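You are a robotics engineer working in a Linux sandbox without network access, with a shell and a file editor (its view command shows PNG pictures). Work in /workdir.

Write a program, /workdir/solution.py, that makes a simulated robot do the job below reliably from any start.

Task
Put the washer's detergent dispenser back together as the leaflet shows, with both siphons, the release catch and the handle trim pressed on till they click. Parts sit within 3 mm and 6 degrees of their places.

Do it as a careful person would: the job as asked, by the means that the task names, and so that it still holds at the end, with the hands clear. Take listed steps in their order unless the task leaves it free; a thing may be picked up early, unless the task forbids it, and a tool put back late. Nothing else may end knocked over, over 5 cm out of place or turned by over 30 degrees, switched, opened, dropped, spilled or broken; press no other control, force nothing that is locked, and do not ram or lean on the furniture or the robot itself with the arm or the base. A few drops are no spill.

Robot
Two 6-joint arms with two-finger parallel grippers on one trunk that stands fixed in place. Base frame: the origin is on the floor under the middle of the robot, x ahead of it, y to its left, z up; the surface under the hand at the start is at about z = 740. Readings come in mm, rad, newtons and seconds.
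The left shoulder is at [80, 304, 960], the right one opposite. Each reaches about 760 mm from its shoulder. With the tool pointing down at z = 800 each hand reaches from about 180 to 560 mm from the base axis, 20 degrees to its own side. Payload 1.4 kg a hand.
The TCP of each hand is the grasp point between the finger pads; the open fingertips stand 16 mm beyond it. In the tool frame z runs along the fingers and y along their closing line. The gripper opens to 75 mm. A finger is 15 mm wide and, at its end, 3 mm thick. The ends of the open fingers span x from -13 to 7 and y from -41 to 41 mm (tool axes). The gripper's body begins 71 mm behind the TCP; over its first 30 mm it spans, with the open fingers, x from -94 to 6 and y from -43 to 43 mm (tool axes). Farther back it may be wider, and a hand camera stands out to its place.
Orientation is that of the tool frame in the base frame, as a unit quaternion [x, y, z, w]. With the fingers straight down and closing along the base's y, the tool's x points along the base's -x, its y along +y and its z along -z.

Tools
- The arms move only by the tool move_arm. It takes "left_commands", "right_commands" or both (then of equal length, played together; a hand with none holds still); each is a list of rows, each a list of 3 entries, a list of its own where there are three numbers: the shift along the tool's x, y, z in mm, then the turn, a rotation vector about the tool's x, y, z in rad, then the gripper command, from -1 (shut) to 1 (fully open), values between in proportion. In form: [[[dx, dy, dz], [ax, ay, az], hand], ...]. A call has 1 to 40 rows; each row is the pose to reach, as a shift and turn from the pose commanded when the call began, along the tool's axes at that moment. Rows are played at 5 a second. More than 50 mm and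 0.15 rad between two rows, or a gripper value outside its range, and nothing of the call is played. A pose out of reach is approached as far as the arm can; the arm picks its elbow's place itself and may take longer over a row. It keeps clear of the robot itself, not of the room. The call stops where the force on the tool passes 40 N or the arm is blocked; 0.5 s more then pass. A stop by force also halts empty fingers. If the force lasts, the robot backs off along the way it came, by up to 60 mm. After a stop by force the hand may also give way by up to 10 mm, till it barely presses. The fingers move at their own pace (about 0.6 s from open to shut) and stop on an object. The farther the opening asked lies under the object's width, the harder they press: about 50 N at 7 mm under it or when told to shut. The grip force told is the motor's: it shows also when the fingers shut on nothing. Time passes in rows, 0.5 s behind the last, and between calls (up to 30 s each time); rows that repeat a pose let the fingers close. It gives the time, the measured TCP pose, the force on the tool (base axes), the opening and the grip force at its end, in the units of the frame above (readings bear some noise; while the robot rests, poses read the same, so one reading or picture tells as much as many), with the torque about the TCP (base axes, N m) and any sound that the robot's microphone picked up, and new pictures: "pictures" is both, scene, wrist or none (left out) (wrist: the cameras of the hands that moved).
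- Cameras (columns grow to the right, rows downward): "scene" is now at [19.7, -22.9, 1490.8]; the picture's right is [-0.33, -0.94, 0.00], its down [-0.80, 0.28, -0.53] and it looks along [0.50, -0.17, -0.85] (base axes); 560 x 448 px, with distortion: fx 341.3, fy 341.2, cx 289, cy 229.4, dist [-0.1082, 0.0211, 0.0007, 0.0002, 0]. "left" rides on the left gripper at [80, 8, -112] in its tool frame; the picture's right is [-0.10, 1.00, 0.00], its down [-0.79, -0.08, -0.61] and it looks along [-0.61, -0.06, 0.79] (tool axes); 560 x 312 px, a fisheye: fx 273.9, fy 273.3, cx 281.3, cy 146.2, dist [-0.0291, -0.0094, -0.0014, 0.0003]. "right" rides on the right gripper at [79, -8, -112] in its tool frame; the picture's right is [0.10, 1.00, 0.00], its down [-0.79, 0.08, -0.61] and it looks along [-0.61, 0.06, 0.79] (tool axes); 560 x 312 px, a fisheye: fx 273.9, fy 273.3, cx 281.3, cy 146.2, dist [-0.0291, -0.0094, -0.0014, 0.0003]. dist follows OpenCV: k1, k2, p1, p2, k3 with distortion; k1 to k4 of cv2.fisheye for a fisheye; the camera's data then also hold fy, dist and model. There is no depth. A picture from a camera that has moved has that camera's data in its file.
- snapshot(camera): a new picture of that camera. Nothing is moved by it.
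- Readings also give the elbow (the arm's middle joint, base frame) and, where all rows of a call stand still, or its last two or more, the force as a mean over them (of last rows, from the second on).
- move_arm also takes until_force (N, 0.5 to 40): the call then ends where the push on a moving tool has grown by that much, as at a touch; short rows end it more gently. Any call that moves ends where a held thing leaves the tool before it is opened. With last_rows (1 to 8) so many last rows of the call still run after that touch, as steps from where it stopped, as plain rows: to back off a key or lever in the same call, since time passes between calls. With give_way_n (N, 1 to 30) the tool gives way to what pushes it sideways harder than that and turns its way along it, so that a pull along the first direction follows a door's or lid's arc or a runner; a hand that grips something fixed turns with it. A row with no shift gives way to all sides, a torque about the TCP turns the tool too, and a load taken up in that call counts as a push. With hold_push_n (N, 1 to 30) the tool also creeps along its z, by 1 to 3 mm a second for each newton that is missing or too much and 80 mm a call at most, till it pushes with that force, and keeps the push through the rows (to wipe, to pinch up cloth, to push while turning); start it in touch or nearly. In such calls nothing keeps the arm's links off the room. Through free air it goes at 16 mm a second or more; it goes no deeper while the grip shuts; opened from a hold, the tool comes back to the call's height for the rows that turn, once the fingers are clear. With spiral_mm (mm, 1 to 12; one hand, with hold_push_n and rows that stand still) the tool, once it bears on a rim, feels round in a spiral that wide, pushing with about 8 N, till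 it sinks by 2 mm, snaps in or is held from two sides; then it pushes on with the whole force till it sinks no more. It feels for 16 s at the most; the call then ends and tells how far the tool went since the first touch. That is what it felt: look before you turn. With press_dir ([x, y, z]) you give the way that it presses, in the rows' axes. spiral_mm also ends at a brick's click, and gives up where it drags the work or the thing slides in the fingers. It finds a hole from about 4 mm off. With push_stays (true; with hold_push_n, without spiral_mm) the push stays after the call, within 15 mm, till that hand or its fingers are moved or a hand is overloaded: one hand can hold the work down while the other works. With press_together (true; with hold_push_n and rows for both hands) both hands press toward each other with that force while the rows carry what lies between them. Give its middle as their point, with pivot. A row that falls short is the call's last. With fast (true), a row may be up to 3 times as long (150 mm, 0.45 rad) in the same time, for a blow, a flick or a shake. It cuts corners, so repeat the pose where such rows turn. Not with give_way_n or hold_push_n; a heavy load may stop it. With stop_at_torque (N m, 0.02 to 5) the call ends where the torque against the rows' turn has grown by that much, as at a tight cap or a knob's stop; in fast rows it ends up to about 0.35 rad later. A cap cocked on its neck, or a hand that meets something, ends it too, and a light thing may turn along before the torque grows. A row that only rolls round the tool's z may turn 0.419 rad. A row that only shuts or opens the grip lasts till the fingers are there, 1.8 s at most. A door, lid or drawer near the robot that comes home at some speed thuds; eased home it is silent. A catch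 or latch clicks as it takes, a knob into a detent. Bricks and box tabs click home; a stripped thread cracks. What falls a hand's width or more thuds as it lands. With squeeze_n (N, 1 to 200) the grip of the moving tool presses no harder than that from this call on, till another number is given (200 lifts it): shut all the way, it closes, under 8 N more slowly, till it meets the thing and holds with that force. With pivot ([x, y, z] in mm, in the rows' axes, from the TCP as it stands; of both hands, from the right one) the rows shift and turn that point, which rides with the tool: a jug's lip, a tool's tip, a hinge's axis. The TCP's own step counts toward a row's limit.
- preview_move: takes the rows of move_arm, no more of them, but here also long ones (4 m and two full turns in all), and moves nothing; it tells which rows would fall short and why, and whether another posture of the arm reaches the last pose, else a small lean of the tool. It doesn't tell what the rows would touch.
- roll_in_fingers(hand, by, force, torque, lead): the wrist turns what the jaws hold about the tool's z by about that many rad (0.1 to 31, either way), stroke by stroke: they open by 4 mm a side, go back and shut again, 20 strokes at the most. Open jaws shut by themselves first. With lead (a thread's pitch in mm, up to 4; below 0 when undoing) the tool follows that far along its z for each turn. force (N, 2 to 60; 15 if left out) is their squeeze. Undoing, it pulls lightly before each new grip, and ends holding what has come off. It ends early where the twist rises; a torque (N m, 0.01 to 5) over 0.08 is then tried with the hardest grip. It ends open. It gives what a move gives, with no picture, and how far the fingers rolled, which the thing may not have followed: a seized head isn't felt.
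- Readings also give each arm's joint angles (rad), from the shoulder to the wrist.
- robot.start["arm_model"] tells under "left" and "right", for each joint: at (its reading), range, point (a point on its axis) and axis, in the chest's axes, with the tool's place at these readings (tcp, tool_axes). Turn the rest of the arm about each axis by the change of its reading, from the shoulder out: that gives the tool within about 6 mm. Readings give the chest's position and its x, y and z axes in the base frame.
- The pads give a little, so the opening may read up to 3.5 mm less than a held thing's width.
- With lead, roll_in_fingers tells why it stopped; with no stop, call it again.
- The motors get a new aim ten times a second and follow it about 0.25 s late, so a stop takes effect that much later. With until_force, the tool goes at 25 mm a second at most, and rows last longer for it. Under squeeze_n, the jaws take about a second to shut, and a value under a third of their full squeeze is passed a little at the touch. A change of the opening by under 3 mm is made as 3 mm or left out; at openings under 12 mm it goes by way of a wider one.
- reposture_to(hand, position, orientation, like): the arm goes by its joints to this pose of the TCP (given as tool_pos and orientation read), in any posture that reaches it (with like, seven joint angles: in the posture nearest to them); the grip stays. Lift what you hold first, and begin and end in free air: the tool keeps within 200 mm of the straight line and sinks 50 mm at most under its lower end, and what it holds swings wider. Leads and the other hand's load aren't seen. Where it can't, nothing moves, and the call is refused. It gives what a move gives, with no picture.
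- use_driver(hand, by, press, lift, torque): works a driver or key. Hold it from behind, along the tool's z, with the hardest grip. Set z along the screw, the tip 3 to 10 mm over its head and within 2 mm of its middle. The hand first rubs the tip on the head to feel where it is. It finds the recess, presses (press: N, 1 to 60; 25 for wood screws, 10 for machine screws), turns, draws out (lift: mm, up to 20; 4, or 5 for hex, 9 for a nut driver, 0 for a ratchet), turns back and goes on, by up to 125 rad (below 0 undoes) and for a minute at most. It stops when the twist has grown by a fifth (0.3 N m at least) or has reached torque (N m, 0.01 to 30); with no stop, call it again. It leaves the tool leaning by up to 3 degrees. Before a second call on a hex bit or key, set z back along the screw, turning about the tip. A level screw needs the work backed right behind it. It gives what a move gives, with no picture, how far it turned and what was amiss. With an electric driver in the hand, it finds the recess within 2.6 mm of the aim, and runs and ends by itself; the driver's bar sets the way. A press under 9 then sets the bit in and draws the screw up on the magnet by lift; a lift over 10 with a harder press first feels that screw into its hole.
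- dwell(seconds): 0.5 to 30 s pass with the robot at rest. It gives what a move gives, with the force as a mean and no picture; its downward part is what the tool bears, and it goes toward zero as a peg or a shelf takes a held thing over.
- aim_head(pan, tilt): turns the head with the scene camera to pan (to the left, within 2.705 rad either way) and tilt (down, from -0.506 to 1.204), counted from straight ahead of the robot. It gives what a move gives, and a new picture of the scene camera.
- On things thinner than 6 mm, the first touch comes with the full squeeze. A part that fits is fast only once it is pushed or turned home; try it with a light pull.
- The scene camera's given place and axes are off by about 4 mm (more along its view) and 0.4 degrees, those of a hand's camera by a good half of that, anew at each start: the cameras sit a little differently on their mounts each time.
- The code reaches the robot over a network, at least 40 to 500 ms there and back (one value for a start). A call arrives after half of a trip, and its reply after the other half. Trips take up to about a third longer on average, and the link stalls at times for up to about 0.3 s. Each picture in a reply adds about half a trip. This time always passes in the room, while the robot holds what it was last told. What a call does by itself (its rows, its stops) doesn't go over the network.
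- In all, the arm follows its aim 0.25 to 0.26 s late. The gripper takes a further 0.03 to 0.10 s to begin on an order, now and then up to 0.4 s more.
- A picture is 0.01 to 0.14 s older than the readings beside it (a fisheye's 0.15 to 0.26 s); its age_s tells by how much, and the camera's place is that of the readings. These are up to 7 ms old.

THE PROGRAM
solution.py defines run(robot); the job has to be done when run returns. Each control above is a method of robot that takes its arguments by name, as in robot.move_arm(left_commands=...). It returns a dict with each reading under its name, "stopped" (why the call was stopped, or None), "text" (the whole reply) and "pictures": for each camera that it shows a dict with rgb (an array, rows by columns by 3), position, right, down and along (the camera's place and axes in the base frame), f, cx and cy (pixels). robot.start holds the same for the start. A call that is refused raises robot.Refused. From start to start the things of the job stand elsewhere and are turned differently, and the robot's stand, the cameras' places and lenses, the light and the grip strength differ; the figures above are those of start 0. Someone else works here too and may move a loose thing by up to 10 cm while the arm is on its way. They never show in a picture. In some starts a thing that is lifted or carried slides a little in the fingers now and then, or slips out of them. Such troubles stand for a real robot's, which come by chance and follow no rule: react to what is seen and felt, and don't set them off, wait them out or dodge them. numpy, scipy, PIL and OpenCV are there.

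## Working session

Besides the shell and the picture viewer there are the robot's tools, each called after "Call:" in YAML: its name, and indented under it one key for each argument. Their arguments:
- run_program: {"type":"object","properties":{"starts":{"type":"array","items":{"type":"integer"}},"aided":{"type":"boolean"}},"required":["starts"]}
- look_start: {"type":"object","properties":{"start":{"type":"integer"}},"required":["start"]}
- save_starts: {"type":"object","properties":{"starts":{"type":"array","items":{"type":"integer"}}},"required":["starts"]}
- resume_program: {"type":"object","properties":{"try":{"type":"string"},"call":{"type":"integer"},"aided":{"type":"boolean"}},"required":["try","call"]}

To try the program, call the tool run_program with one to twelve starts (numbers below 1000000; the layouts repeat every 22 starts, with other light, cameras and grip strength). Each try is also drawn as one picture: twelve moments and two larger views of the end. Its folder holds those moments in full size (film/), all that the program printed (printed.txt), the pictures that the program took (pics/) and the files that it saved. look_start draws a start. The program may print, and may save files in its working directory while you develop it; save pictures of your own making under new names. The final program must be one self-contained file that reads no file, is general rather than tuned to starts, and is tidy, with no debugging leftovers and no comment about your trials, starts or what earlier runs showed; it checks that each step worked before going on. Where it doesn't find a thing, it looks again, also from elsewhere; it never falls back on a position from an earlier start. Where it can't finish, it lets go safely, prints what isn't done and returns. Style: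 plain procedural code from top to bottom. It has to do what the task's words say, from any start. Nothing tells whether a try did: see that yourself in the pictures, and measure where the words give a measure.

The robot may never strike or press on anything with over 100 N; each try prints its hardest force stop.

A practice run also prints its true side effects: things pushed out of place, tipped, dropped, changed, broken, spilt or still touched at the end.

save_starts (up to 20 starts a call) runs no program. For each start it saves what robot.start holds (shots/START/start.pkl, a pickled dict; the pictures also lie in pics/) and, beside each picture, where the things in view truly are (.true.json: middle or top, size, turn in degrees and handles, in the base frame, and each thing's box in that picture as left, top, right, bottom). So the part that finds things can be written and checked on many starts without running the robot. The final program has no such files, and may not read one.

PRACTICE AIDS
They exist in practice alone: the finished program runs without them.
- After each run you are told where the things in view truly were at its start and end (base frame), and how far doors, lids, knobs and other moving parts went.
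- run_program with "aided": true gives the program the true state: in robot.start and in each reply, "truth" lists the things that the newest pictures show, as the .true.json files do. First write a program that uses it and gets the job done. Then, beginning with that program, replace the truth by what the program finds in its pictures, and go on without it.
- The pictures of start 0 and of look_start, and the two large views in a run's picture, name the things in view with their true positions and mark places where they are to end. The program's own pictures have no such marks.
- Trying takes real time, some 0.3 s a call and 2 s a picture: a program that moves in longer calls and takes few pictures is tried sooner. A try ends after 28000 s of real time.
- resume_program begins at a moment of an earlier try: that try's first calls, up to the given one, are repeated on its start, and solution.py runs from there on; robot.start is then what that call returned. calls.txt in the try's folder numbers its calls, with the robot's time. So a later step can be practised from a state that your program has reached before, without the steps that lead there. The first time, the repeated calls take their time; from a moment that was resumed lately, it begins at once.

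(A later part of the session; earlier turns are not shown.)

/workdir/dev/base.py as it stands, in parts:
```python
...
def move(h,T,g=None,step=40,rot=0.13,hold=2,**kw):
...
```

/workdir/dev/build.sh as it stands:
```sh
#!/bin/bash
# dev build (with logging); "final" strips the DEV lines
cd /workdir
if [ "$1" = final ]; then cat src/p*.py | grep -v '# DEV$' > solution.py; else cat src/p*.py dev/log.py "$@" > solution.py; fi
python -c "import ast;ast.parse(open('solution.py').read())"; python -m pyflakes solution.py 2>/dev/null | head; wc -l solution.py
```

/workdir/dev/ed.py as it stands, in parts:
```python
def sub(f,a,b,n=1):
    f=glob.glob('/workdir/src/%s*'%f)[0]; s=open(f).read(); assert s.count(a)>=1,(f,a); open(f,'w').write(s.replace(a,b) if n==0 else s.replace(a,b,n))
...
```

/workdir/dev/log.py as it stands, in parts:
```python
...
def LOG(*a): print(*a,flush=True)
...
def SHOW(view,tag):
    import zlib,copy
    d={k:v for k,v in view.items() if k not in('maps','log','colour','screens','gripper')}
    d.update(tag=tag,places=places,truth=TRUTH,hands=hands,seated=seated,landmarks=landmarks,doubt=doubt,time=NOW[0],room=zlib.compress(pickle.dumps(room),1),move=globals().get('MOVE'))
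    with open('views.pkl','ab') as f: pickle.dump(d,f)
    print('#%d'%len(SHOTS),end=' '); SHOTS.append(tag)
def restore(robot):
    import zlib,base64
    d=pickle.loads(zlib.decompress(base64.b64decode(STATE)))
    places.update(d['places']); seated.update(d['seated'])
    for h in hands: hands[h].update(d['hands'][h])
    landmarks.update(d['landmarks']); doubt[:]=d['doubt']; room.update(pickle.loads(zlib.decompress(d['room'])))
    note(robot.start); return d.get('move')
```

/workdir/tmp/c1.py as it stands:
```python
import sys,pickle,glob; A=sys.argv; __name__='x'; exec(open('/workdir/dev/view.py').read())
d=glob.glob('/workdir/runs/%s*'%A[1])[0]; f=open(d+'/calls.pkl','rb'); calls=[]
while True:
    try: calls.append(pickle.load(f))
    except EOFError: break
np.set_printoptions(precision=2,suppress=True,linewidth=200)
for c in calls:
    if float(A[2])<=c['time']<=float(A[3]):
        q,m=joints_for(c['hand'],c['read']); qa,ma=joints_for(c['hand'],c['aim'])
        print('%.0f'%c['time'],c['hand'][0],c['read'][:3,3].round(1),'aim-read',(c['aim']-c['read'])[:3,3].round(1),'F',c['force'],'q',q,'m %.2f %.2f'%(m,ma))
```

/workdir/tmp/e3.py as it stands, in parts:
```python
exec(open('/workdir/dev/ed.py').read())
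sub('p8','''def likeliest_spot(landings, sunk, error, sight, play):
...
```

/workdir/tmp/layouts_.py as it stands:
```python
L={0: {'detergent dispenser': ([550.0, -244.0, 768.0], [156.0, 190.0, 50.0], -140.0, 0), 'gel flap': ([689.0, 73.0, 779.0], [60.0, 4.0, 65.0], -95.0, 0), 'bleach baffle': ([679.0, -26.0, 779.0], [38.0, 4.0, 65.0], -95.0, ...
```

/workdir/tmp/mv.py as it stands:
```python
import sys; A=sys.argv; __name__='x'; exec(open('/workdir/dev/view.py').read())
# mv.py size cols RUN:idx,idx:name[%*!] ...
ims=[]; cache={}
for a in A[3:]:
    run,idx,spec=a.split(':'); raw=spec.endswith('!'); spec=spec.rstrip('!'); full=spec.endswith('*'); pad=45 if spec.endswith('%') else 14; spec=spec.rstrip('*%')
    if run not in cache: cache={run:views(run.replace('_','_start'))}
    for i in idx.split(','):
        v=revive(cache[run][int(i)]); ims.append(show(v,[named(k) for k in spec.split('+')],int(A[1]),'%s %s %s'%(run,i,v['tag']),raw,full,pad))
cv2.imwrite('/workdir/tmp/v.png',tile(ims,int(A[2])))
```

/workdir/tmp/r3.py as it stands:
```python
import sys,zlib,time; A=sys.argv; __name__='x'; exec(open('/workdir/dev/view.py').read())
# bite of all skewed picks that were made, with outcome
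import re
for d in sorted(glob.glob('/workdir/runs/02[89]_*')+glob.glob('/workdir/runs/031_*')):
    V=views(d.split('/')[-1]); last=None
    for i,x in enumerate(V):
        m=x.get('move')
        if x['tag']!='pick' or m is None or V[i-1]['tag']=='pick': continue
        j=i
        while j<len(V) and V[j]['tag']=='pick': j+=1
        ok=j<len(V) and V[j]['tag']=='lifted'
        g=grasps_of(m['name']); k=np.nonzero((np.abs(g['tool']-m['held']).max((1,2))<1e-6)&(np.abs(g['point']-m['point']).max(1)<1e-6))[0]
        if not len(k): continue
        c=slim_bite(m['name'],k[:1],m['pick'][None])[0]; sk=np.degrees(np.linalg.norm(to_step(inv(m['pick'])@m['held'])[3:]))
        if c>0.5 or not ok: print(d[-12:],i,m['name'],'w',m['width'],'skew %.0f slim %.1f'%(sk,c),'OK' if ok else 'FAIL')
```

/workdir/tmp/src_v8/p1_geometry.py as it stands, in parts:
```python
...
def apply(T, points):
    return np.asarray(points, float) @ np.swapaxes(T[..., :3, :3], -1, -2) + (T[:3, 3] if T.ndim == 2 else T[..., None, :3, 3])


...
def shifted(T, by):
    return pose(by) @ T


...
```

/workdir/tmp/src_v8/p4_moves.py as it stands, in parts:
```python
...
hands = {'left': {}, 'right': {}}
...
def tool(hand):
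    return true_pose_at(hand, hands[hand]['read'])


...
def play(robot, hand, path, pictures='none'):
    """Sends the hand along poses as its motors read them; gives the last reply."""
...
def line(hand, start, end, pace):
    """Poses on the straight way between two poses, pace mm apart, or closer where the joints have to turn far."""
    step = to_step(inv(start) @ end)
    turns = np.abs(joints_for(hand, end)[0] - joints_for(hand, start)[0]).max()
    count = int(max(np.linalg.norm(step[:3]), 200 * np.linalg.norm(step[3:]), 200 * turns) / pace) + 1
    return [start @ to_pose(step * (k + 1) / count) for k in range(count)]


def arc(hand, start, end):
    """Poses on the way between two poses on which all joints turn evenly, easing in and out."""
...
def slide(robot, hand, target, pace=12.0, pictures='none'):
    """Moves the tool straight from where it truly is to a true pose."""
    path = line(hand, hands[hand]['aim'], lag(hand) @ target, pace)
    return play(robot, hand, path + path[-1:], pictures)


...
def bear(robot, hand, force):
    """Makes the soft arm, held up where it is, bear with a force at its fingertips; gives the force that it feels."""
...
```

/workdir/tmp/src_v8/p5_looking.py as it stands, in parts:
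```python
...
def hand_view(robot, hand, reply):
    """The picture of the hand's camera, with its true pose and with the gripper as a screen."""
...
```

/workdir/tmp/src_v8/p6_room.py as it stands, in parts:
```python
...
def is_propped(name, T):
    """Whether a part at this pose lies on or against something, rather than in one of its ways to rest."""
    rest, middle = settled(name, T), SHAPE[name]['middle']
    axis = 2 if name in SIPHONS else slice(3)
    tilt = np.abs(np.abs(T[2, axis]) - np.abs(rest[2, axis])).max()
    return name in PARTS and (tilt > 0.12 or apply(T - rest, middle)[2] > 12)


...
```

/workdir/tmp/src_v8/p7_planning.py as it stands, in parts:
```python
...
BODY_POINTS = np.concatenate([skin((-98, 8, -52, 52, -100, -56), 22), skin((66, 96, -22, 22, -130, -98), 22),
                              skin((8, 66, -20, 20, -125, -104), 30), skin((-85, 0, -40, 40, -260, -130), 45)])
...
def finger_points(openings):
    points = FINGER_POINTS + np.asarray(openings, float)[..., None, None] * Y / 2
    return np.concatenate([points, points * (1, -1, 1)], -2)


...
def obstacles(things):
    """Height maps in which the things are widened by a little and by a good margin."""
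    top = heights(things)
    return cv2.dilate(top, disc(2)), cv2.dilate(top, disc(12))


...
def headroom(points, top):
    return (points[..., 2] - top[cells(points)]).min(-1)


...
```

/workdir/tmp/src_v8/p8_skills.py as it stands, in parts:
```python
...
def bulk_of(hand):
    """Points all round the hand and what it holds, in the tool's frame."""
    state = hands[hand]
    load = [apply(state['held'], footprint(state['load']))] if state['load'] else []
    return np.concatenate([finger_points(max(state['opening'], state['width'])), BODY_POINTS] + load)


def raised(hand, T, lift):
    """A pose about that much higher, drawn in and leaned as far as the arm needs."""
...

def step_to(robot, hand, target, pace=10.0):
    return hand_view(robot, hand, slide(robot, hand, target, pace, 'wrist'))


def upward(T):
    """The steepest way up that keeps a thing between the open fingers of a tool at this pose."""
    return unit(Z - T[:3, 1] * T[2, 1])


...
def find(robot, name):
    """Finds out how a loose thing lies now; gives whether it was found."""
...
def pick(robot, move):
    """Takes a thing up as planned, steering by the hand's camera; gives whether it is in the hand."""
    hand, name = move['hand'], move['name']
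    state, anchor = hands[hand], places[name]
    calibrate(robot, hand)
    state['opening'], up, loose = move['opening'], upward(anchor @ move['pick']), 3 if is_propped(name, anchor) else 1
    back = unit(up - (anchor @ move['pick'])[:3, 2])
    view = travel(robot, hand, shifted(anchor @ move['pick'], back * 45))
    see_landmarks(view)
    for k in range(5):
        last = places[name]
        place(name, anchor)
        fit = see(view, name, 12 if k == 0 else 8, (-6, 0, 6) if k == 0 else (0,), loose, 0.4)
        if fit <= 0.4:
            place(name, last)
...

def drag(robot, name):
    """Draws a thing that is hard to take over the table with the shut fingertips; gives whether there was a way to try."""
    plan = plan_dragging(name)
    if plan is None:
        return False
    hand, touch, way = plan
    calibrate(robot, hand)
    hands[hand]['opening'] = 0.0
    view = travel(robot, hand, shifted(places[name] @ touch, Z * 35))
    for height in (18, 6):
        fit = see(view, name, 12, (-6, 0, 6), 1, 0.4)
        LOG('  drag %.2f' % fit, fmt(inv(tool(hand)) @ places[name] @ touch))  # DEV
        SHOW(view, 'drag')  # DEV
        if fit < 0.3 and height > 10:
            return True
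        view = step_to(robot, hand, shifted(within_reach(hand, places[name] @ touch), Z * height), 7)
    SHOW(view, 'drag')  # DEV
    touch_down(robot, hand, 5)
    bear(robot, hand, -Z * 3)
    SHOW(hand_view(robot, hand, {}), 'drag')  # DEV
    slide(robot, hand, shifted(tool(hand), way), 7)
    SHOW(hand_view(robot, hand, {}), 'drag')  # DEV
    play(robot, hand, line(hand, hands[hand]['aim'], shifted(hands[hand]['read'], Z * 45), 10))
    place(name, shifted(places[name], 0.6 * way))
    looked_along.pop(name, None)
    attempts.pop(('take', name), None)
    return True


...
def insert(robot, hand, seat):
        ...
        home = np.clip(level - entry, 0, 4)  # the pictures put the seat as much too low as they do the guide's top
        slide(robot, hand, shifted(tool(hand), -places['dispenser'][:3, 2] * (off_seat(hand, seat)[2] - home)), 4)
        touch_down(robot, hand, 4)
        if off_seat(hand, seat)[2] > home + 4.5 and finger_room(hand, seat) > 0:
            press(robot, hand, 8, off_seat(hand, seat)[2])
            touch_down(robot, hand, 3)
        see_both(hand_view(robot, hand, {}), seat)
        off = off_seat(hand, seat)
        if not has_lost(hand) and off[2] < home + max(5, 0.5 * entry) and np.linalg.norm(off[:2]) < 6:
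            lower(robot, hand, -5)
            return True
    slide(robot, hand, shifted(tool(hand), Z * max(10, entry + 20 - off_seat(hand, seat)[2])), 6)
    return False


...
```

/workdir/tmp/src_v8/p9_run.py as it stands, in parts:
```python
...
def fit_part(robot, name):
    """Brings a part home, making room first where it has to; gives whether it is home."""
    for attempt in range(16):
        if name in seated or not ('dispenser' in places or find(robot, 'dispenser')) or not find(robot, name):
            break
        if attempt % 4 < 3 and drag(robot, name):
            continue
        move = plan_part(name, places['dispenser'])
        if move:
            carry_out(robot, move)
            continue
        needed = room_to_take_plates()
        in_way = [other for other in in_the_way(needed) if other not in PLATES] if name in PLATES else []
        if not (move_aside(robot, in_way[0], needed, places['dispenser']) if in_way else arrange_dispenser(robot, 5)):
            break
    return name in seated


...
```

```bash
cd /workdir; cat dev/ed.py; cat > tmp/e1.py <<'E'
exec(open('/workdir/dev/ed.py').read())
sub('p8','''    return np.concatenate([finger_points(max(state['opening'], state['width'])), BODY_POINTS] + load)
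''','''    return np.concatenate([*finger_points(np.linspace(state['opening'], state['width'], 3)), BODY_POINTS] + load)
''')
sub('p8','''def step_to(robot, hand, target, pace=10.0):''','''def close_in(robot, hand, opening):
    """Has the fingers narrow on their next way, after lifting them off whatever stands between them."""
    state = hands[hand]
    between = apply(tool(hand), np.concatenate(finger_points(np.arange(0, 76, 15))))
    lift = min(20 - headroom(between, obstacles(places)[0]), 70)
    if lift > 0:
        LOG('  close in', lift)  # DEV
        play(robot, hand, arc(hand, state['aim'], raised(hand, state['aim'], lift)))
    state['opening'] = opening


def step_to(robot, hand, target, pace=10.0):''')
sub('p8','''    state['opening'], up, loose = move['opening'], upward(anchor @ move['pick']), 3 if is_propped(name, anchor) else 1
''','''    close_in(robot, hand, move['opening'])
    up, loose = upward(anchor @ move['pick']), 3 if is_propped(name, anchor) else 1
''')
sub('p8','''    hands[hand]['opening'] = 0.0
''','''    close_in(robot, hand, 0.0)
''')
sub('p8','''np.linalg.norm(off[:2]) < 6:
            lower''','''np.linalg.norm(off[:2]) < max(6, 0.4 * min(entry, 22)):
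            lower''')
sub('p9','for attempt in range(16):','for attempt in range(24):')
E
python tmp/e1.py
grep -vE '^\.{100}' runs/039_start344/printed.txt | awk '/SEATED softener/{f=1} f' | awk '/SEATED release/{print; exit} {print}' | grep -vE "^  (ins|tap|press)|slid|tight" | sed 's/np.float64//g; s/array//g' | cut -c1-170 | head -70
```

```text
def sub(f,a,b,n=1):
    f=glob.glob('/workdir/src/%s*'%f)[0]; s=open(f).read(); assert s.count(a)>=1,(f,a); open(f,'w').write(s.replace(a,b) if n==0 else s.replace(a,b,n))
def between(f,a,b,new):
    f=glob.glob('/workdir/src/%s*'%f)[0]; s=open(f).read(); i=s.index(a); j=s.index(b,i) if b else len(s); open(f,'w').write(s[:i]+new+s[j:])
import glob
#104 SEATED softener cover clicked False t=726
inspect release catch right 1.00 [716.5 -87.4 750.6] [-0.  0.  1.]
#105 mouth release catch 22.0 0.09
plan drag release catch 5.4 60 ('right', (55.60725490002221), (([ 0.3,  1.4,  0.9,  0.1,  1.4, -1.6]), (0.2674118147646186)), ([-77.9, -45. ,   0. ]))
  drag 0.92 [ 5.3 34.9 28. ][-0.3  0.9  0.7]
#106   drag 0.87 [ 1.6 11.  12.1][ 0.   0.2 -0.3]
#107 #108 #109 #110 inspect release catch right 1.00 [720.7 -89.4 750.8] [ 0. -0.  1.]
#111 mouth release catch 22.0 0.06
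inspect release catch right 1.00 [716.3 -86.  750.7] [ 0. -0.  1.]
#112 mouth release catch 22.0 0.13
plan drag release catch 5.4 60 ('right', (55.60725490002221), (([ 0.3,  1.4,  0.9,  0.1,  1.4, -1.6]), (0.2654044641497893)), ([-77.9, -45. ,   0. ]))
  drag 0.87 [ 5.8 33.4 27.5][0.  1.4 0.7]
#113   drag 0.86 [ 1.  13.  12.5][-0.5  0.2  0.4]
#114 #115 #116 #117 inspect release catch right 1.00 [718.1 -90.9 750.7] [0. 0. 1.]
#118 mouth release catch 22.0 0.05
inspect release catch right 1.00 [714.  -87.9 750.8] [ 0. -0.  1.]
#119 mouth release catch 22.0 0.14
plan drag release catch 5.3 60 ('right', (55.607254900022205), (([ 0.3,  1.3,  0.9,  0. ,  1.4, -1.6]), (0.2926815338594389)), ([-77.9, -45. ,   0. ]))
  drag 0.97 [ 5.2 34.6 27.3][-0.2  0.5  0.5]
#120   drag 0.91 [ 2.9  9.6 12.1][ 0.2 -0.1 -0.2]
#121 #122 #123 #124 inspect release catch right 0.89 [ 680.5 -116.3  754.9] [ 1. -0.  0.]
#125 mouth release catch 0.0 0.17
inspect release catch right 1.00 [716.5 -93.5 750.7] [0. 0. 1.]
#126 mouth release catch 22.0 0.11
inspect release catch right 1.00 [710.7 -90.8 750.8] [0. 0. 1.]
#127 mouth release catch 22.0 0.18
plan release catch 14.2 right w19+23 lean 56->49 skew 29 roll -53->-66 m 0.40 0.71 to [295.  90.] up [0. 0. 1.] yaw 30 gap 24
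  pick 1.00 [26.5  0.7 46.5][1.2 1.1 1.3] anchor [ 4.5 -1.   1. ]
#128   pick 0.91 [ 8.1 -1.4 18.3][ 0.   0.1 -0.3] anchor [ 4.8 -1.5  0.4]
#129   pick 0.03 [-3.6 -5.  -1.1][-0.1  0.2 -0.1] anchor [ 4.8 -1.5  0.4]
#130   pick 0.00 [-19.2 -19.1 -10.6][ 2.1 -2.1 -1.1] anchor [ 4.8 -1.5  0.4]
#131   pick 0.00 [4.1 3.1 0.2][-0.3 -0.  -0.4] anchor [ 4.8 -1.5  0.4]
#132   shut 0.0 [19.8  0.   7.9][ 0.   2.1 -0. ]
inspect release catch right 0.55 [789.1 -32.3 755.4] [-1.  0. -0.]
#133 inspect release catch right 1.00 [712.7 -93.9 750.8] [-0.  0.  1.]
#134 mouth release catch 22.0 0.06
plan drag release catch 5.3 60 ('right', (50.726549792650474), (([ 0.3,  1.4,  0.8,  0.2,  1.4, -1.6]), (0.1980221911234878)), ([-90.,   0.,   0.]))
  drag 0.98 [-0.1 29.1 31. ][-0.4 -1.6 -1.8]
#135   drag 0.97 [ 3.5  9.4 14.1][0.5 0.3 0.4]
#136 #137 #138 #139 inspect release catch right 1.00 [689.6 -90.6 751. ] [-0. -0.  1.]
#140 mouth release catch 22.0 0.15
plan release catch 8.0 right w30+20 lean 51->50 skew 18 roll 29->-47 m 0.41 0.82 to [385.   0.] up [0. 0. 1.] yaw -90 gap 24
  pick 0.62 [29.  -0.4 45.5][-2.9  1.2 -3.1] anchor [-0.6  2.7 -0. ]
#141   pick 0.60 [-0.7  1.9 18. ][ 1.9 -0.8  2. ] anchor [0.9 3.9 1.9]
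#142   pick 0.12 [-2.1  2.  -0.8][ 0.2 -0.4  0.2] anchor [0.9 3.9 1.9]
#143   pick 0.52 [1.  3.3 0.9][ 2.4 -0.3  1.9] anchor [2.3 7.2 3.8]
#144   pick 0.00 [-12.2   5.   -6.7][-0.8 -1.1  0.4] anchor [2.3 7.2 3.8]
#145   shut 0.0 [-6.5 -0.  -2.1][-0.  -1.6  0. ]
inspect release catch right 0.77 [797.8 -84.2 754.6] [1. 0. 0.]
#146 mouth release catch 22.0 0.24
inspect release catch right 1.00 [697.8 -90.4 749.4] [-0.  1.  0.]
#147 mouth release catch 22.0 0.22
inspect release catch right 0.96 [692.9 -87.3 749.5] [ 0.  1. -0.]
#148 mouth release catch 22.0 0.19
plan drag release catch 5.0 60 ('right', (45.86397053617527), (([ 0.3,  1.3,  0.8,  0.3,  1.4, -1.6]), (0.21930037928091678)), ([-77.9,  45. ,   0. ]))
  drag 0.90 [ 1.7 30.7 29.9][-0.5 -0.7 -0.7]
#149   drag 0.89 [ 2.1 12.2 14.1][-0.4 -0.3 -0.3]
#150 #151 #152 #153 inspect release catch right 0.94 [673.9 -85.3 749.7] [0. 1. 0.]
#154 mouth release catch 22.0 0.42
inspect release catch right 0.97 [662.  -84.1 750.5] [ 0.  0. -1.]
#155 mouth release catch 0.0 1.16
inspect release catch right 1.00 [673.1 -79.9 750.9] [ 0. -0. -1.]
#156 mouth release catch 0.0 1.22
plan release catch 13.8 right w30+26 lean 50->50 skew 20 roll 14->5 m 0.41 0.23 to [ 385. -270.] up [ 0.  0. -1.] yaw 0 gap 24
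  pick 0.95 [24.2 -0.  46. ][ 0.2  0.1 -0.3] anchor [ 2.5 -0.5  1.9]
#157   pick 0.83 [ 1.3 -0.8 18.4][ 0.3 -0.2  0.1] anchor [ 2.6 -1.1  2.5]
#158   pick 0.42 [13.3 -3.8  2.2][-0.3  0.5 -0. ] anchor [-4.2 -1.3 -8.5]
#159   pick 0.48 [-8.1  2.3 -1.3][-0.3  0.8 -0.2] anchor [ 1.3 -1.   2.6]
#160   pick 0.54 [-9.1  3.7 -4.4][-0.9 -0.7 -0.3] anchor [1.9 2.  3.3]
#161   shut 0.0 [-8.4 -0.  -4.9][-0.  -0.8 -0. ]
```

```bash
cd /workdir; python tmp/mv.py 325 4 "039_344:106,107,108,109,110,114,115,116,117,128,129,130,136,137,138,139:release catch%"
```

```text
(no output)
```

View /workdir/tmp/v.png

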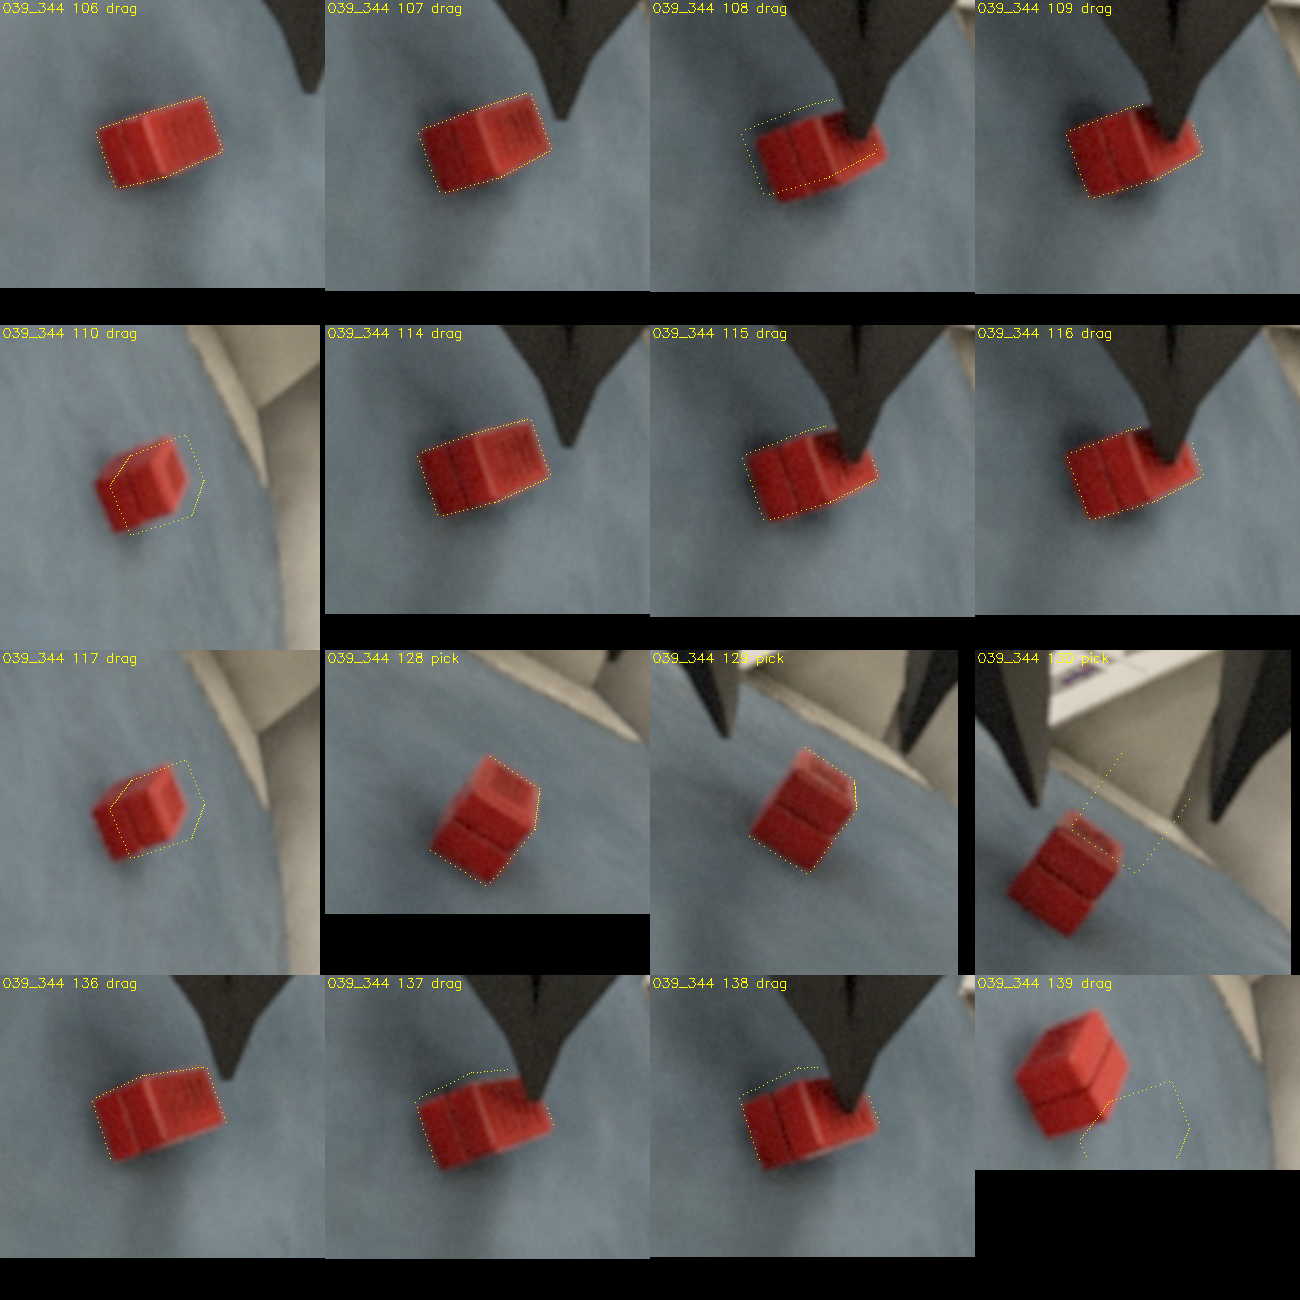

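```bash
cd /workdir; python dev/sum.py 039 | cut -c1-200 | head -40; grep -c "plan drag" runs/03[289]_*/printed.txt | grep -v ':0'; python - <<'E'
exec(open('/workdir/tmp/layouts_.py').read())
print([k for k in dir() if not k.startswith('_')])
E
```

```text
330 L0 bls:1@16 grs:1@17 soc:2 rec:2@15 gef:1 blb:1 frp:1 slid hat:5@16 All parts are fitted. t=1231
331 L1 bls:1@18 grs:1@13 soc:2 rec:1@15 gef:1 blb:1 BACK(1) frp:1 hat:2@14 All parts are fitted. t=1162
332 L2 slid bls:1@19 grs:1@14 soc:1 rec:3@19 gef:1 blb:1 frp:1 hat:1@20 All parts are fitted. t=918
334 L4 bls:1@18 grs:1@17 soc:6 rec:2@13 gef:1 blb:1 frp:2 hat:1@18 All parts are fitted. t=1088
335 L5 bls:1@18 grs:1@18 soc:1 rec:1@16 gef:1 blb:1 frp:1 slid slid slid hat:5@21 All parts are fitted. t=1031
336 L6 bls:1@16 slid grs:1@17 soc:1 rec:1@16 gef:1 blb:1 frp:1 slid hat:1@19 All parts are fitted. t=1005
338 L8 bls:1@19 grs:1@14 soc:3 rec:2@14 gef:1 blb:1 frp:1 hat:1@13 All parts are fitted. t=1051
343 L13 bls:1@16 grs:1@20 soc:1 rec:7@19 gef:1 blb:1 frp:1 hat:4@14 All parts are fitted. t=1065
344 L14 tight bls:1@21 tight grs:1@18 tight soc:2 DRAG DRAG DRAG DRAG DRAG DRAG tight tight rec:2@18 gef:1 blb:1 frp:1 hat:1@17 All parts are fitted. t=1591
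345 L15 bls:1@13 grs:1@11 soc:2 rec:3@19 gef:1 slid blb:1 frp:1 slid hat:2@18 All parts are fitted. t=963
347 L17 bls:1@18 grs:1@17 soc:1 SQ rec:1@17 DRAG gef:1 NOMOVE blb:1 frp:2 slid hat:2@9 All parts are fitted. t=1553
350 L20 bls:1@20 grs:1@19 soc:1 rec:1@14 gef:1 blb:1 frp:1 hat:2@13 All parts are fitted. t=1034
runs/032_start278/printed.txt:2
runs/038_start325/printed.txt:2
runs/039_start344/printed.txt:6
runs/039_start347/printed.txt:1
['L']
```

```bash
cd /workdir; python tmp/c1.py 039_start344 735 775 | cut -c1-175 | head -30; grep -n "drag" runs/032_start278/printed.txt runs/038_start325/printed.txt | sed 's/np.float64//g; s/array//g' | cut -c1-200; python - <<'E'
exec(open('/workdir/tmp/layouts_.py').read())
import numpy as np
for k,v in (L.items() if isinstance(L,dict) else enumerate(L)):
    far=[(n[:9],[int(x) for x in p[:2]], int(min(np.hypot(p[0]-80,p[1]-s) for s in (304,-304)))) for n,p in v.items() if min(np.hypot(p[0]-80,p[1]-s) for s in (304,-304))>590 and n not in('leaflet',)]
    if far: print(k,far)
E
```

```text
740 r [ 663.1 -143.9  805. ] aim-read [-0.8  1.3 -3.4] F [-2.4, -0.9, 0.4] q [ 0.32  1.02  1.2   0.27  1.56 -1.55] m 0.50 0.50
750 r [717.7 -97.  783. ] aim-read [-1.3 -1.4 -6.6] F [-0.1, 0.5, 1.0] q [ 0.32  1.26  0.92  0.13  1.38 -1.6 ] m 0.30 0.30
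752 r [717.9 -98.3 754.4] aim-read [-1.2 -1.2 -5.2] F [0.1, 0.7, 0.6] q [ 0.32  1.33  0.89  0.1   1.39 -1.59] m 0.27 0.27
753 r [720.4 -99.1 743.7] aim-read [-1.6  0.5 -4.9] F [8.6, 3.2, -2.8] q [ 0.31  1.37  0.85  0.1   1.39 -1.59] m 0.24 0.24
755 r [719.9 -97.3 740.3] aim-read [-1.1 -1.3 -5.5] F [-1.1, 0.0, 0.7] q [ 0.32  1.38  0.84  0.09  1.39 -1.59] m 0.23 0.24
756 r [721.3 -97.4 739.1] aim-read [-2.5 -1.2 -8.3] F [-2.0, -0.6, 0.0] q [ 0.32  1.39  0.84  0.08  1.39 -1.59] m 0.23 0.23
759 r [719.5 -98.  738.4] aim-read [-20.6  -6.3 -33.9] F [0.2, -0.1, 3.1] q [ 0.32  1.39  0.85  0.09  1.4  -1.59] m 0.23 0.25
764 r [ 622.3 -148.1  720.9] aim-read [ 1.4 -1.2  4.3] F [1.2, 1.6, -0.9] q [ 0.28  1.05  1.57 -0.19  1.37 -1.61] m 0.45 0.45
766 r [ 623.5 -148.   764.3] aim-read [-1.2 -0.1  1.6] F [0.4, 0.3, -1.4] q [ 0.28  0.94  1.59 -0.09  1.37 -1.61] m 0.45 0.45
774 r [ 608.9 -108.7  820.1] aim-read [ 0.3 -3.  -3. ] F [-4.2, -1.1, 0.1] q [0.24 1.05 0.96 0.72 1.5  1.25] m 0.33 0.33
runs/032_start278/printed.txt:199:plan drag release catch 5.3 60 ('right', (55.60725490002221), (([ 0.3,  1.4,  0.9,  0.1,  1.4, -1.6]), (0.2786152195600653)), ([-77.9, -45. ,   0. ]))
runs/032_start278/printed.txt:200:  drag 0.95 [ 6.9 37.1 25.7][-0.4  1.   0.5]
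runs/032_start278/printed.txt:201:#122   drag 0.91 [ 2.9  9.1 13.6][0.4 0.4 0.2]
runs/032_start278/printed.txt:215:plan drag release catch 4.7 60 ('right', (-45.000000000000014), (([ 0.4,  1.3,  0.9,  0.3,  1.6, -1.6]), (0.3002635493922122)), ([-90.,   0.,   0.]))
runs/032_start278/printed.txt:216:  drag 1.00 [-1.1 29.7 30.2][-0.3  0.3  0.2]
runs/032_start278/printed.txt:217:#135   drag 0.96 [-1.  12.  15.5][-0.3  0.2  0.1]
runs/038_start325/printed.txt:233:#140 plan drag bleach baffle 21.9 60 ('right', (17.963860129831343), (([ 0.8,  0.4,  2.4,  0.1,  1.3, -0.8]), (0.6910851542032712)), ([-39. , -22.5,   0. ]))
runs/038_start325/printed.txt:234:  drag 0.86 [ 9.2  1.3 40.2][0.1 0.4 1. ]
runs/038_start325/printed.txt:235:#141   drag 0.83 [ 2.4 -0.3 16.7][ 0.5 -0.1 -0.1]
runs/038_start325/printed.txt:250:#156 plan drag bleach baffle 2.3 60 ('right', (0.0), (([ 0.9,  0.5,  2.2,  0.4,  1.5, -0.3]), (0.8669712782482368)), ([ 0., 45.,  0.]))
runs/038_start325/printed.txt:251:  drag 0.89 [-4.3  1.9 40. ][-0.4  0.2  0.3]
runs/038_start325/printed.txt:252:#157   drag 0.89 [-1.4 -0.1 17.9][-0.2 -0.   0.3]Traceback (most recent call last):
  File "<stdin>", line 4, in <module>
  File "<stdin>", line 4, in <genexpr>
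TypeError: unsupported operand type(s) for -: 'list' and 'int'
```

```bash
cd /workdir; cat dev/resume.py; cat dev/r3.py; cat dev/log.py | head -50
```

```text
"""resume.py RUN VIEW script.py : builds solution.py with the state of that view; prints the call to resume from"""
import os,zlib,base64,sys
A=sys.argv; __name__='x'; exec(open('/workdir/dev/view.py').read())
d=views(A[1])[int(A[2])]; st={k:d[k] for k in('places','seated','hands','landmarks','doubt','room','move') if k in d}
open('/workdir/tmp/state.py','w').write('STATE=%r\n'%base64.b64encode(zlib.compress(pickle.dumps(st))))
os.system('/workdir/dev/build.sh tmp/state.py '+A[3])
run=glob.glob('/workdir/runs/%s*'%A[1])[0]
if 'time' in d: print(run,min(((abs(float(l.split()[1])-d['time']),l.strip()) for l in open(run+'/calls.txt') if l[0].isdigit())))

def run(robot):
    m=restore(robot)
    LOG('RESULT',fit_part(robot,m['name']),[(t['name'],t['centre'],t['yaw'],t.get('tilt')) for t in TRUTH if t['name'] in (m['name'],'detergent dispenser')])
    LOG('t=%.0f' % NOW[0],'\n'+'.'*2500)
import pickle,time
np.set_printoptions(precision=1,suppress=True,linewidth=170)
def LOG(*a): print(*a,flush=True)
def fmt(T): e=to_step(T); return '%s%s'%(e[:3].round(1),(e[3:]/DEG).round(1))
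def lean_of(T): return np.degrees(np.arccos(np.clip(-T[2,2],-1,1)))*(1 if T[2,0]<=0 else -1)
def describe(m):
    if m is None: return 'NO MOVE'
    n=m['name']; a=places[n]@m['pick']; g=(places['dispenser']@m['goal'] if m['home'] else m['goal']); b=g@m['held']
    return '%s w%d+%d lean %d->%d skew %d roll %d->%d m %.2f %.2f to %s up %s yaw %d gap %d'%(m['hand'],m['width'],m['opening']-m['width'],lean_of(a),lean_of(b),np.degrees(np.linalg.norm(to_step(inv(m['pick'])@m['held'])[3:])),
        joints_for(m['hand'],a)[0][5]/DEG,joints_for(m['hand'],b)[0][5]/DEG,joints_for(m['hand'],a)[1],joints_for(m['hand'],b)[1],'SEAT' if m['home'] else g[:2,3].round(),g[2,:3].round(),np.degrees(np.arctan2(g[1,1],g[0,1])),m['gap'])
SHOTS=[]; TRUTH=[]; NOW=[0]
def SAID(hand,r):
    keep=[l for l in r['text'].split('\n') if l and not l.startswith(('left_','right_','chest','head pan','time:','left joints','right joints','Picture','picture'))]
    t=' | '.join(keep).replace('the force on the tool changed by as much as was asked; the commanded pose now lies on the row\'s line, as far along as the tool got','touch')
    if r['stopped'] or 'click' in t or 'heard' in t or 'reach' in t: print('   >>',t[:260],np.array(r[hand+'_force']),'t=%.0f'%r['time'],flush=True)
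    NOW[0]=r['time']
    with open('calls.pkl','ab') as f: pickle.dump(dict(hand=hand,time=r['time'],aim=globals().get('SENT'),read=hands[hand]['read'],force=r[hand+'_force'],torque=r[hand+'_ft_torque'],width=hands[hand]['width'],load=hands[hand]['load']),f)
    if r.get('truth'): TRUTH[:]=r['truth']
def SHOW(view,tag):
    import zlib,copy
    d={k:v for k,v in view.items() if k not in('maps','log','colour','screens','gripper')}
    d.update(tag=tag,places=places,truth=TRUTH,hands=hands,seated=seated,landmarks=landmarks,doubt=doubt,time=NOW[0],room=zlib.compress(pickle.dumps(room),1),move=globals().get('MOVE'))
    with open('views.pkl','ab') as f: pickle.dump(d,f)
    print('#%d'%len(SHOTS),end=' '); SHOTS.append(tag)
def restore(robot):
    import zlib,base64
    d=pickle.loads(zlib.decompress(base64.b64decode(STATE)))
    places.update(d['places']); seated.update(d['seated'])
    for h in hands: hands[h].update(d['hands'][h])
    landmarks.update(d['landmarks']); doubt[:]=d['doubt']; room.update(pickle.loads(zlib.decompress(d['room'])))
    note(robot.start); return d.get('move')
```

```bash
cd /workdir; cat > tmp/e2.py <<'E'
exec(open('/workdir/dev/ed.py').read())
sub('p8','''    bear(robot, hand, -Z * 3)
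    SHOW(hand_view(robot, hand, {}), 'drag')  # DEV
    slide(robot, hand, shifted(tool(hand), way), 7)
''','''    bear(robot, hand, -Z * DRAG_PUSH)
    SHOW(hand_view(robot, hand, {}), 'drag')  # DEV
    play(robot, hand, line(hand, hands[hand]['aim'], shifted(hands[hand]['aim'], way), 7))
''')
sub('p8','def drag(robot, name):','DRAG_PUSH = 3\n\n\ndef drag(robot, name):')
E
python tmp/e2.py; cat > dev/r4.py <<'E'

def run(robot):
    global DRAG_PUSH
    restore(robot); name='release catch'
    for DRAG_PUSH in (3,3,5,5):
        find(robot,name)
        LOG('BEFORE',DRAG_PUSH,[(t['centre'],t['yaw'],t.get('tilt')) for t in TRUTH if t['name']==name])
        if not drag(robot,name): break
    find(robot,name)
    LOG('AFTER',[(t['centre'],t['yaw'],t.get('tilt')) for t in TRUTH if t['name']==name])
    LOG('RESULT',fit_part(robot,name))
    LOG('t=%.0f' % NOW[0],'\n'+'.'*2500)
E
python dev/resume.py 039_start344 104 dev/r4.py
```

```text
2251 solution.py
/workdir/runs/039_start344 (0.0, '217 726.0 s move_arm')
```

Call:
resume_program:
  try: "039_start344"
  call: 217
  aided: true

```text
start 344: the program ran to its end; ended at 2154 s after 383 calls; force stops 0; side effects: none; picture: runs/040_start344/film.png
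truly, at the start (base frame, mm): detergent dispenser middle [542.0, 242.0, 768.0], turned -88.0 degrees; gel flap middle [528.0, 570.0, 779.0], turned -124.0 degrees; bleach baffle middle [472.0, 487.0, 779.0], turned -124.0 degrees; softener cover middle [654.0, 10.0, 753.0], turned 53.0 degrees; front panel middle [307.0, 285.0, 776.0], turned -81.0 degrees; blue siphon middle [549.0, -13.0, 749.0], turned -159.0 degrees; green siphon middle [337.0, -99.0, 749.0], turned 13.0 degrees; release catch middle [711.0, -89.0, 751.0], turned 67.0 degrees; handle trim middle [477.0, 64.0, 747.0], turned 134.0 degrees; drying mat middle [532.0, 242.0, 741.0], turned -88.0 degrees; slotted rest middle [533.0, 506.0, 750.0], turned -124.0 degrees
truly, at the end (base frame, mm): detergent dispenser middle [463.0, 242.0, 768.0], turned 179.0 degrees; gel flap middle [528.0, 570.0, 779.0], turned -124.0 degrees; bleach baffle middle [472.0, 487.0, 779.0], turned -124.0 degrees; softener cover middle [452.0, 193.0, 800.0], turned -1.0 degrees; front panel middle [307.0, 285.0, 776.0], turned -81.0 degrees; green siphon middle [407.0, 186.0, 768.0], turned -72.0 degrees; release catch middle [710.0, -94.0, 751.0], turned 66.0 degrees; handle trim middle [477.0, 64.0, 747.0], turned 134.0 degrees; drying mat middle [532.0, 242.0, 741.0], turned -88.0 degrees; slotted rest middle [533.0, 506.0, 750.0], turned -124.0 degrees
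................................................................................................................................................................................................................................................................................................................................................................................................................................................................................................................................................................................................................................................................................................................................................................................................................................................................................................................................................................................................................................................................................................................................................................................................................................................................................................................................................................................................................................................................................................................................................................................................................................................................................................................................................................................................................................................................................................................................................................................................................................................................................................................................................................................................................................................................................................................................................................................................................................................................................................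...................................................................................................
```

```bash
cd /workdir; grep -vE '^\.{100}' runs/040_start344/printed.txt | grep -E "BEFORE|AFTER|RESULT|plan|shut|close in|>>" | sed 's/np.float64//g; s/array//g' | cut -c1-150 | head -50; python tmp/c1.py 040_start344 735 775 | cut -c1-175 | head -12
```

```text
BEFORE 3 [([711.0, -89.0, 751.0], 67.0, 0)]
plan drag release catch 5.4 60 ('right', (55.60725490002222), (([ 0.3,  1.4,  0.9,  0.1,  1.4, -1.6]), (0.2553961574890525)), ([-77.9, -45. ,   0. ]))
BEFORE 3 [([709.0, -91.0, 751.0], 66.0, 0)]
plan drag release catch 5.4 60 ('right', (55.60725490002221), (([ 0.3,  1.4,  0.9,  0.1,  1.4, -1.6]), (0.27079659428104036)), ([-77.9, -45. ,   0. ])
BEFORE 5 [([709.0, -92.0, 751.0], 66.0, 0)]
plan drag release catch 5.4 60 ('right', (55.60725490002222), (([ 0.3,  1.4,  0.9,  0.1,  1.4, -1.6]), (0.2760664562621702)), ([-77.9, -45. ,   0. ]))
#16 #17    >> stops so far: 1 | stopped in row 15 (right hand): the arm was blocked (hand on something outside); the commanded pose is now the measure
BEFORE 5 [([709.0, -92.0, 751.0], 66.0, 0)]
plan drag release catch 5.4 60 ('right', (55.60725490002222), (([ 0.3,  1.4,  0.9,  0.1,  1.4, -1.6]), (0.277504041550406)), ([-77.9, -45. ,   0. ]))
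#23 #24    >> stops so far: 2 | stopped in row 15 (right hand): the arm was blocked (hand on something outside); the commanded pose is now the measure
AFTER [([710.0, -92.0, 751.0], 66.0, 0)]
plan drag release catch 5.4 60 ('right', (55.60725490002221), (([ 0.3,  1.4,  0.9,  0.1,  1.4, -1.6]), (0.266483525651945)), ([-77.9, -45. ,   0. ]))
#31 #32    >> stops so far: 3 | stopped in row 15 (right hand): the arm was blocked (hand on something outside); the commanded pose is now the measure
plan drag release catch 5.4 60 ('right', (55.607254900022205), (([ 0.3,  1.4,  0.9,  0.1,  1.4, -1.6]), (0.2657779269192531)), ([-77.9, -45. ,   0. ])
#38 #39    >> stops so far: 4 | stopped in row 15 (right hand): the arm was blocked (hand on something outside); the commanded pose is now the measure
plan drag release catch 5.3 60 ('right', (55.6072549000222), (([ 0.3,  1.4,  0.9,  0.1,  1.4, -1.6]), (0.2784723865440384)), ([-77.9, -45. ,   0. ]))
#45 #46    >> stops so far: 5 | stopped in row 15 (right hand): the arm was blocked (hand on something outside); the commanded pose is now the measure
plan release catch 18.6 right w19+33 lean 56->50 skew 35 roll -40->72 m 0.39 0.69 to [430. -45.] up [0. 0. 1.] yaw 59 gap 24
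#55   shut 0.0 [5.6 0.  5.5][ 0. -5. -0.]
plan drag release catch 5.4 60 ('right', (55.60725490002221), (([ 0.3,  1.4,  0.9,  0.1,  1.4, -1.6]), (0.26303708789984115)), ([-77.9, -45. ,   0. ])
#58 #59    >> stops so far: 6 | stopped in row 15 (right hand): the arm was blocked (hand on something outside); the commanded pose is now the measure
plan drag release catch 5.4 60 ('right', (55.60725490002221), (([ 0.3,  1.4,  0.9,  0.1,  1.4, -1.6]), (0.2743561957530062)), ([-77.9, -45. ,   0. ]))
#65 #66    >> stops so far: 7 | stopped in row 15 (right hand): the arm was blocked (hand on something outside); the commanded pose is now the measure
plan drag release catch 5.4 60 ('right', (55.60725490002222), (([ 0.3,  1.4,  0.9,  0.1,  1.4, -1.6]), (0.27496136251194403)), ([-77.9, -45. ,   0. ])
#72 #73    >> stops so far: 8 | stopped in row 15 (right hand): the arm was blocked (hand on something outside); the commanded pose is now the measure
plan release catch 16.1 right w19+28 lean 56->49 skew 31 roll -47->-66 m 0.39 0.71 to [295.  90.] up [0. 0. 1.] yaw 30 gap 24
#82   shut 0.0 [19.7  0.   9.1][ 0.  -0.5 -0. ]
plan drag release catch 5.4 60 ('right', (55.60725490002222), (([ 0.3,  1.4,  0.9,  0.1,  1.4, -1.6]), (0.2680282665281419)), ([-77.9, -45. ,   0. ]))
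#86 #87    >> stops so far: 9 | stopped in row 15 (right hand): the arm was blocked (hand on something outside); the commanded pose is now the measure
plan drag release catch 5.4 60 ('right', (55.60725490002221), (([ 0.3,  1.4,  0.9,  0.1,  1.4, -1.6]), (0.2686120853761156)), ([-77.9, -45. ,   0. ]))
#93 #94    >> stops so far: 10 | stopped in row 16 (right hand): the arm was blocked (hand on something outside); the commanded pose is now the measur
plan drag release catch 5.4 60 ('right', (55.60725490002222), (([ 0.3,  1.4,  0.9,  0.1,  1.4, -1.6]), (0.2789191800851574)), ([-77.9, -45. ,   0. ]))
#100 #101    >> stops so far: 11 | stopped in row 15 (right hand): the arm was blocked (hand on something outside); the commanded pose is now the meas
plan release catch 16.1 right w19+28 lean 56->50 skew 31 roll -47->72 m 0.39 0.69 to [430. -45.] up [0. 0. 1.] yaw 59 gap 24
#110   shut 0.0 [1.4 0.  2. ][ 0.  -2.9 -0. ]
plan drag release catch 5.6 60 ('right', (55.60725490002221), (([ 0.3,  1.4,  0.8,  0.1,  1.4, -1.6]), (0.21550071285783987)), ([-77.9, -45. ,   0. ])
#113 #114    >> stops so far: 12 | stopped in row 15 (right hand): the arm was blocked (hand on something outside); the commanded pose is now the meas
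plan drag release catch 5.4 60 ('right', (55.60725490002221), (([ 0.3,  1.4,  0.9,  0.1,  1.4, -1.6]), (0.27438619798180924)), ([-77.9, -45. ,   0. ])
#120 #121    >> stops so far: 13 | stopped in row 15 (right hand): the arm was blocked (hand on something outside); the commanded pose is now the meas
plan drag release catch 5.4 60 ('right', (55.60725490002222), (([ 0.3,  1.4,  0.9,  0.1,  1.4, -1.6]), (0.2733427069804856)), ([-77.9, -45. ,   0. ]))
#127 #128    >> stops so far: 14 | stopped in row 15 (right hand): the arm was blocked (hand on something outside); the commanded pose is now the meas
plan release catch 18.6 right w19+33 lean 56->50 skew 35 roll -40->72 m 0.40 0.69 to [430. -45.] up [0. 0. 1.] yaw 59 gap 24
#137   shut 0.0 [1.6 0.  3.3][ 0.  -5.6 -0. ]
plan drag release catch 6.9 60 ('right', (60.50129576889633), (([ 0.3,  1.5,  0.7,  0. ,  1.4, -1.6]), (0.11499375761511431)), ([-77.9,  45. ,   0. ])
plan drag release catch 5.4 60 ('right', (55.60725490002222), (([ 0.3,  1.4,  0.9,  0.1,  1.4, -1.6]), (0.24038253732428017)), ([-77.9, -45. ,   0. ])
#142 #143    >> stops so far: 15 | stopped in row 15 (right hand): the arm was blocked (hand on something outside); the commanded pose is now the meas
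plan drag release catch 5.4 60 ('right', (55.60725490002221), (([ 0.3,  1.4,  0.9,  0.1,  1.4, -1.6]), (0.2713504945413524)), ([-77.9, -45. ,   0. ]))
#149 #150    >> stops so far: 16 | stopped in row 15 (right hand): the arm was blocked (hand on something outside); the commanded pose is now the meas
plan release catch 18.6 right w19+33 lean 56->50 skew 35 roll -39->72 m 0.39 0.69 to [430. -45.] up [0. 0. 1.] yaw 59 gap 24
#159   shut 0.0 [9.9 0.  5.7][ 0.  -4.6 -0. ]
740 r [ 661.6 -144.   804.3] aim-read [ 0.7  1.4 -2.7] F [-1.5, -0.2, -0.1] q [ 0.32  1.02  1.19  0.28  1.56 -1.55] m 0.51 0.50
752 r [721.5 -95.1 786.3] aim-read [-4.2 -1.9 -9.9] F [4.3, 0.3, 0.5] q [ 0.32  1.28  0.88  0.15  1.38 -1.6 ] m 0.26 0.29
754 r [714.3 -98.6 751.3] aim-read [-1.1 -1.7 -5.3] F [-1.4, -1.3, 0.9] q [ 0.32  1.33  0.91  0.1   1.39 -1.6 ] m 0.29 0.29
755 r [719.5 -98.  740.5] aim-read [ 0.  -1.5 -2.4] F [-2.0, -1.0, 1.4] q [ 0.32  1.38  0.84  0.1   1.4  -1.58] m 0.23 0.24
756 r [720.4 -97.7 739.6] aim-read [-0.9 -1.8 -5.5] F [-1.6, -0.9, 1.1] q [ 0.32  1.39  0.84  0.1   1.4  -1.58] m 0.23 0.23
759 r [718.8 -99.  738.6] aim-read [-20.8  -5.6 -33.3] F [-0.4, -0.9, 3.0] q [ 0.32  1.38  0.84  0.1   1.4  -1.58] m 0.23 0.25
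764 r [ 631.9 -142.   719. ] aim-read [-11.9  -7.6 -13.7] F [2.6, 1.7, -0.5] q [ 0.28  1.09  1.56 -0.27  1.36 -1.61] m 0.45 0.46
766 r [ 630.1 -140.8  759.2] aim-read [ 1.8 -1.2  4.8] F [0.0, -0.3, -0.8] q [ 0.29  0.97  1.59 -0.18  1.36 -1.61] m 0.45 0.45
```

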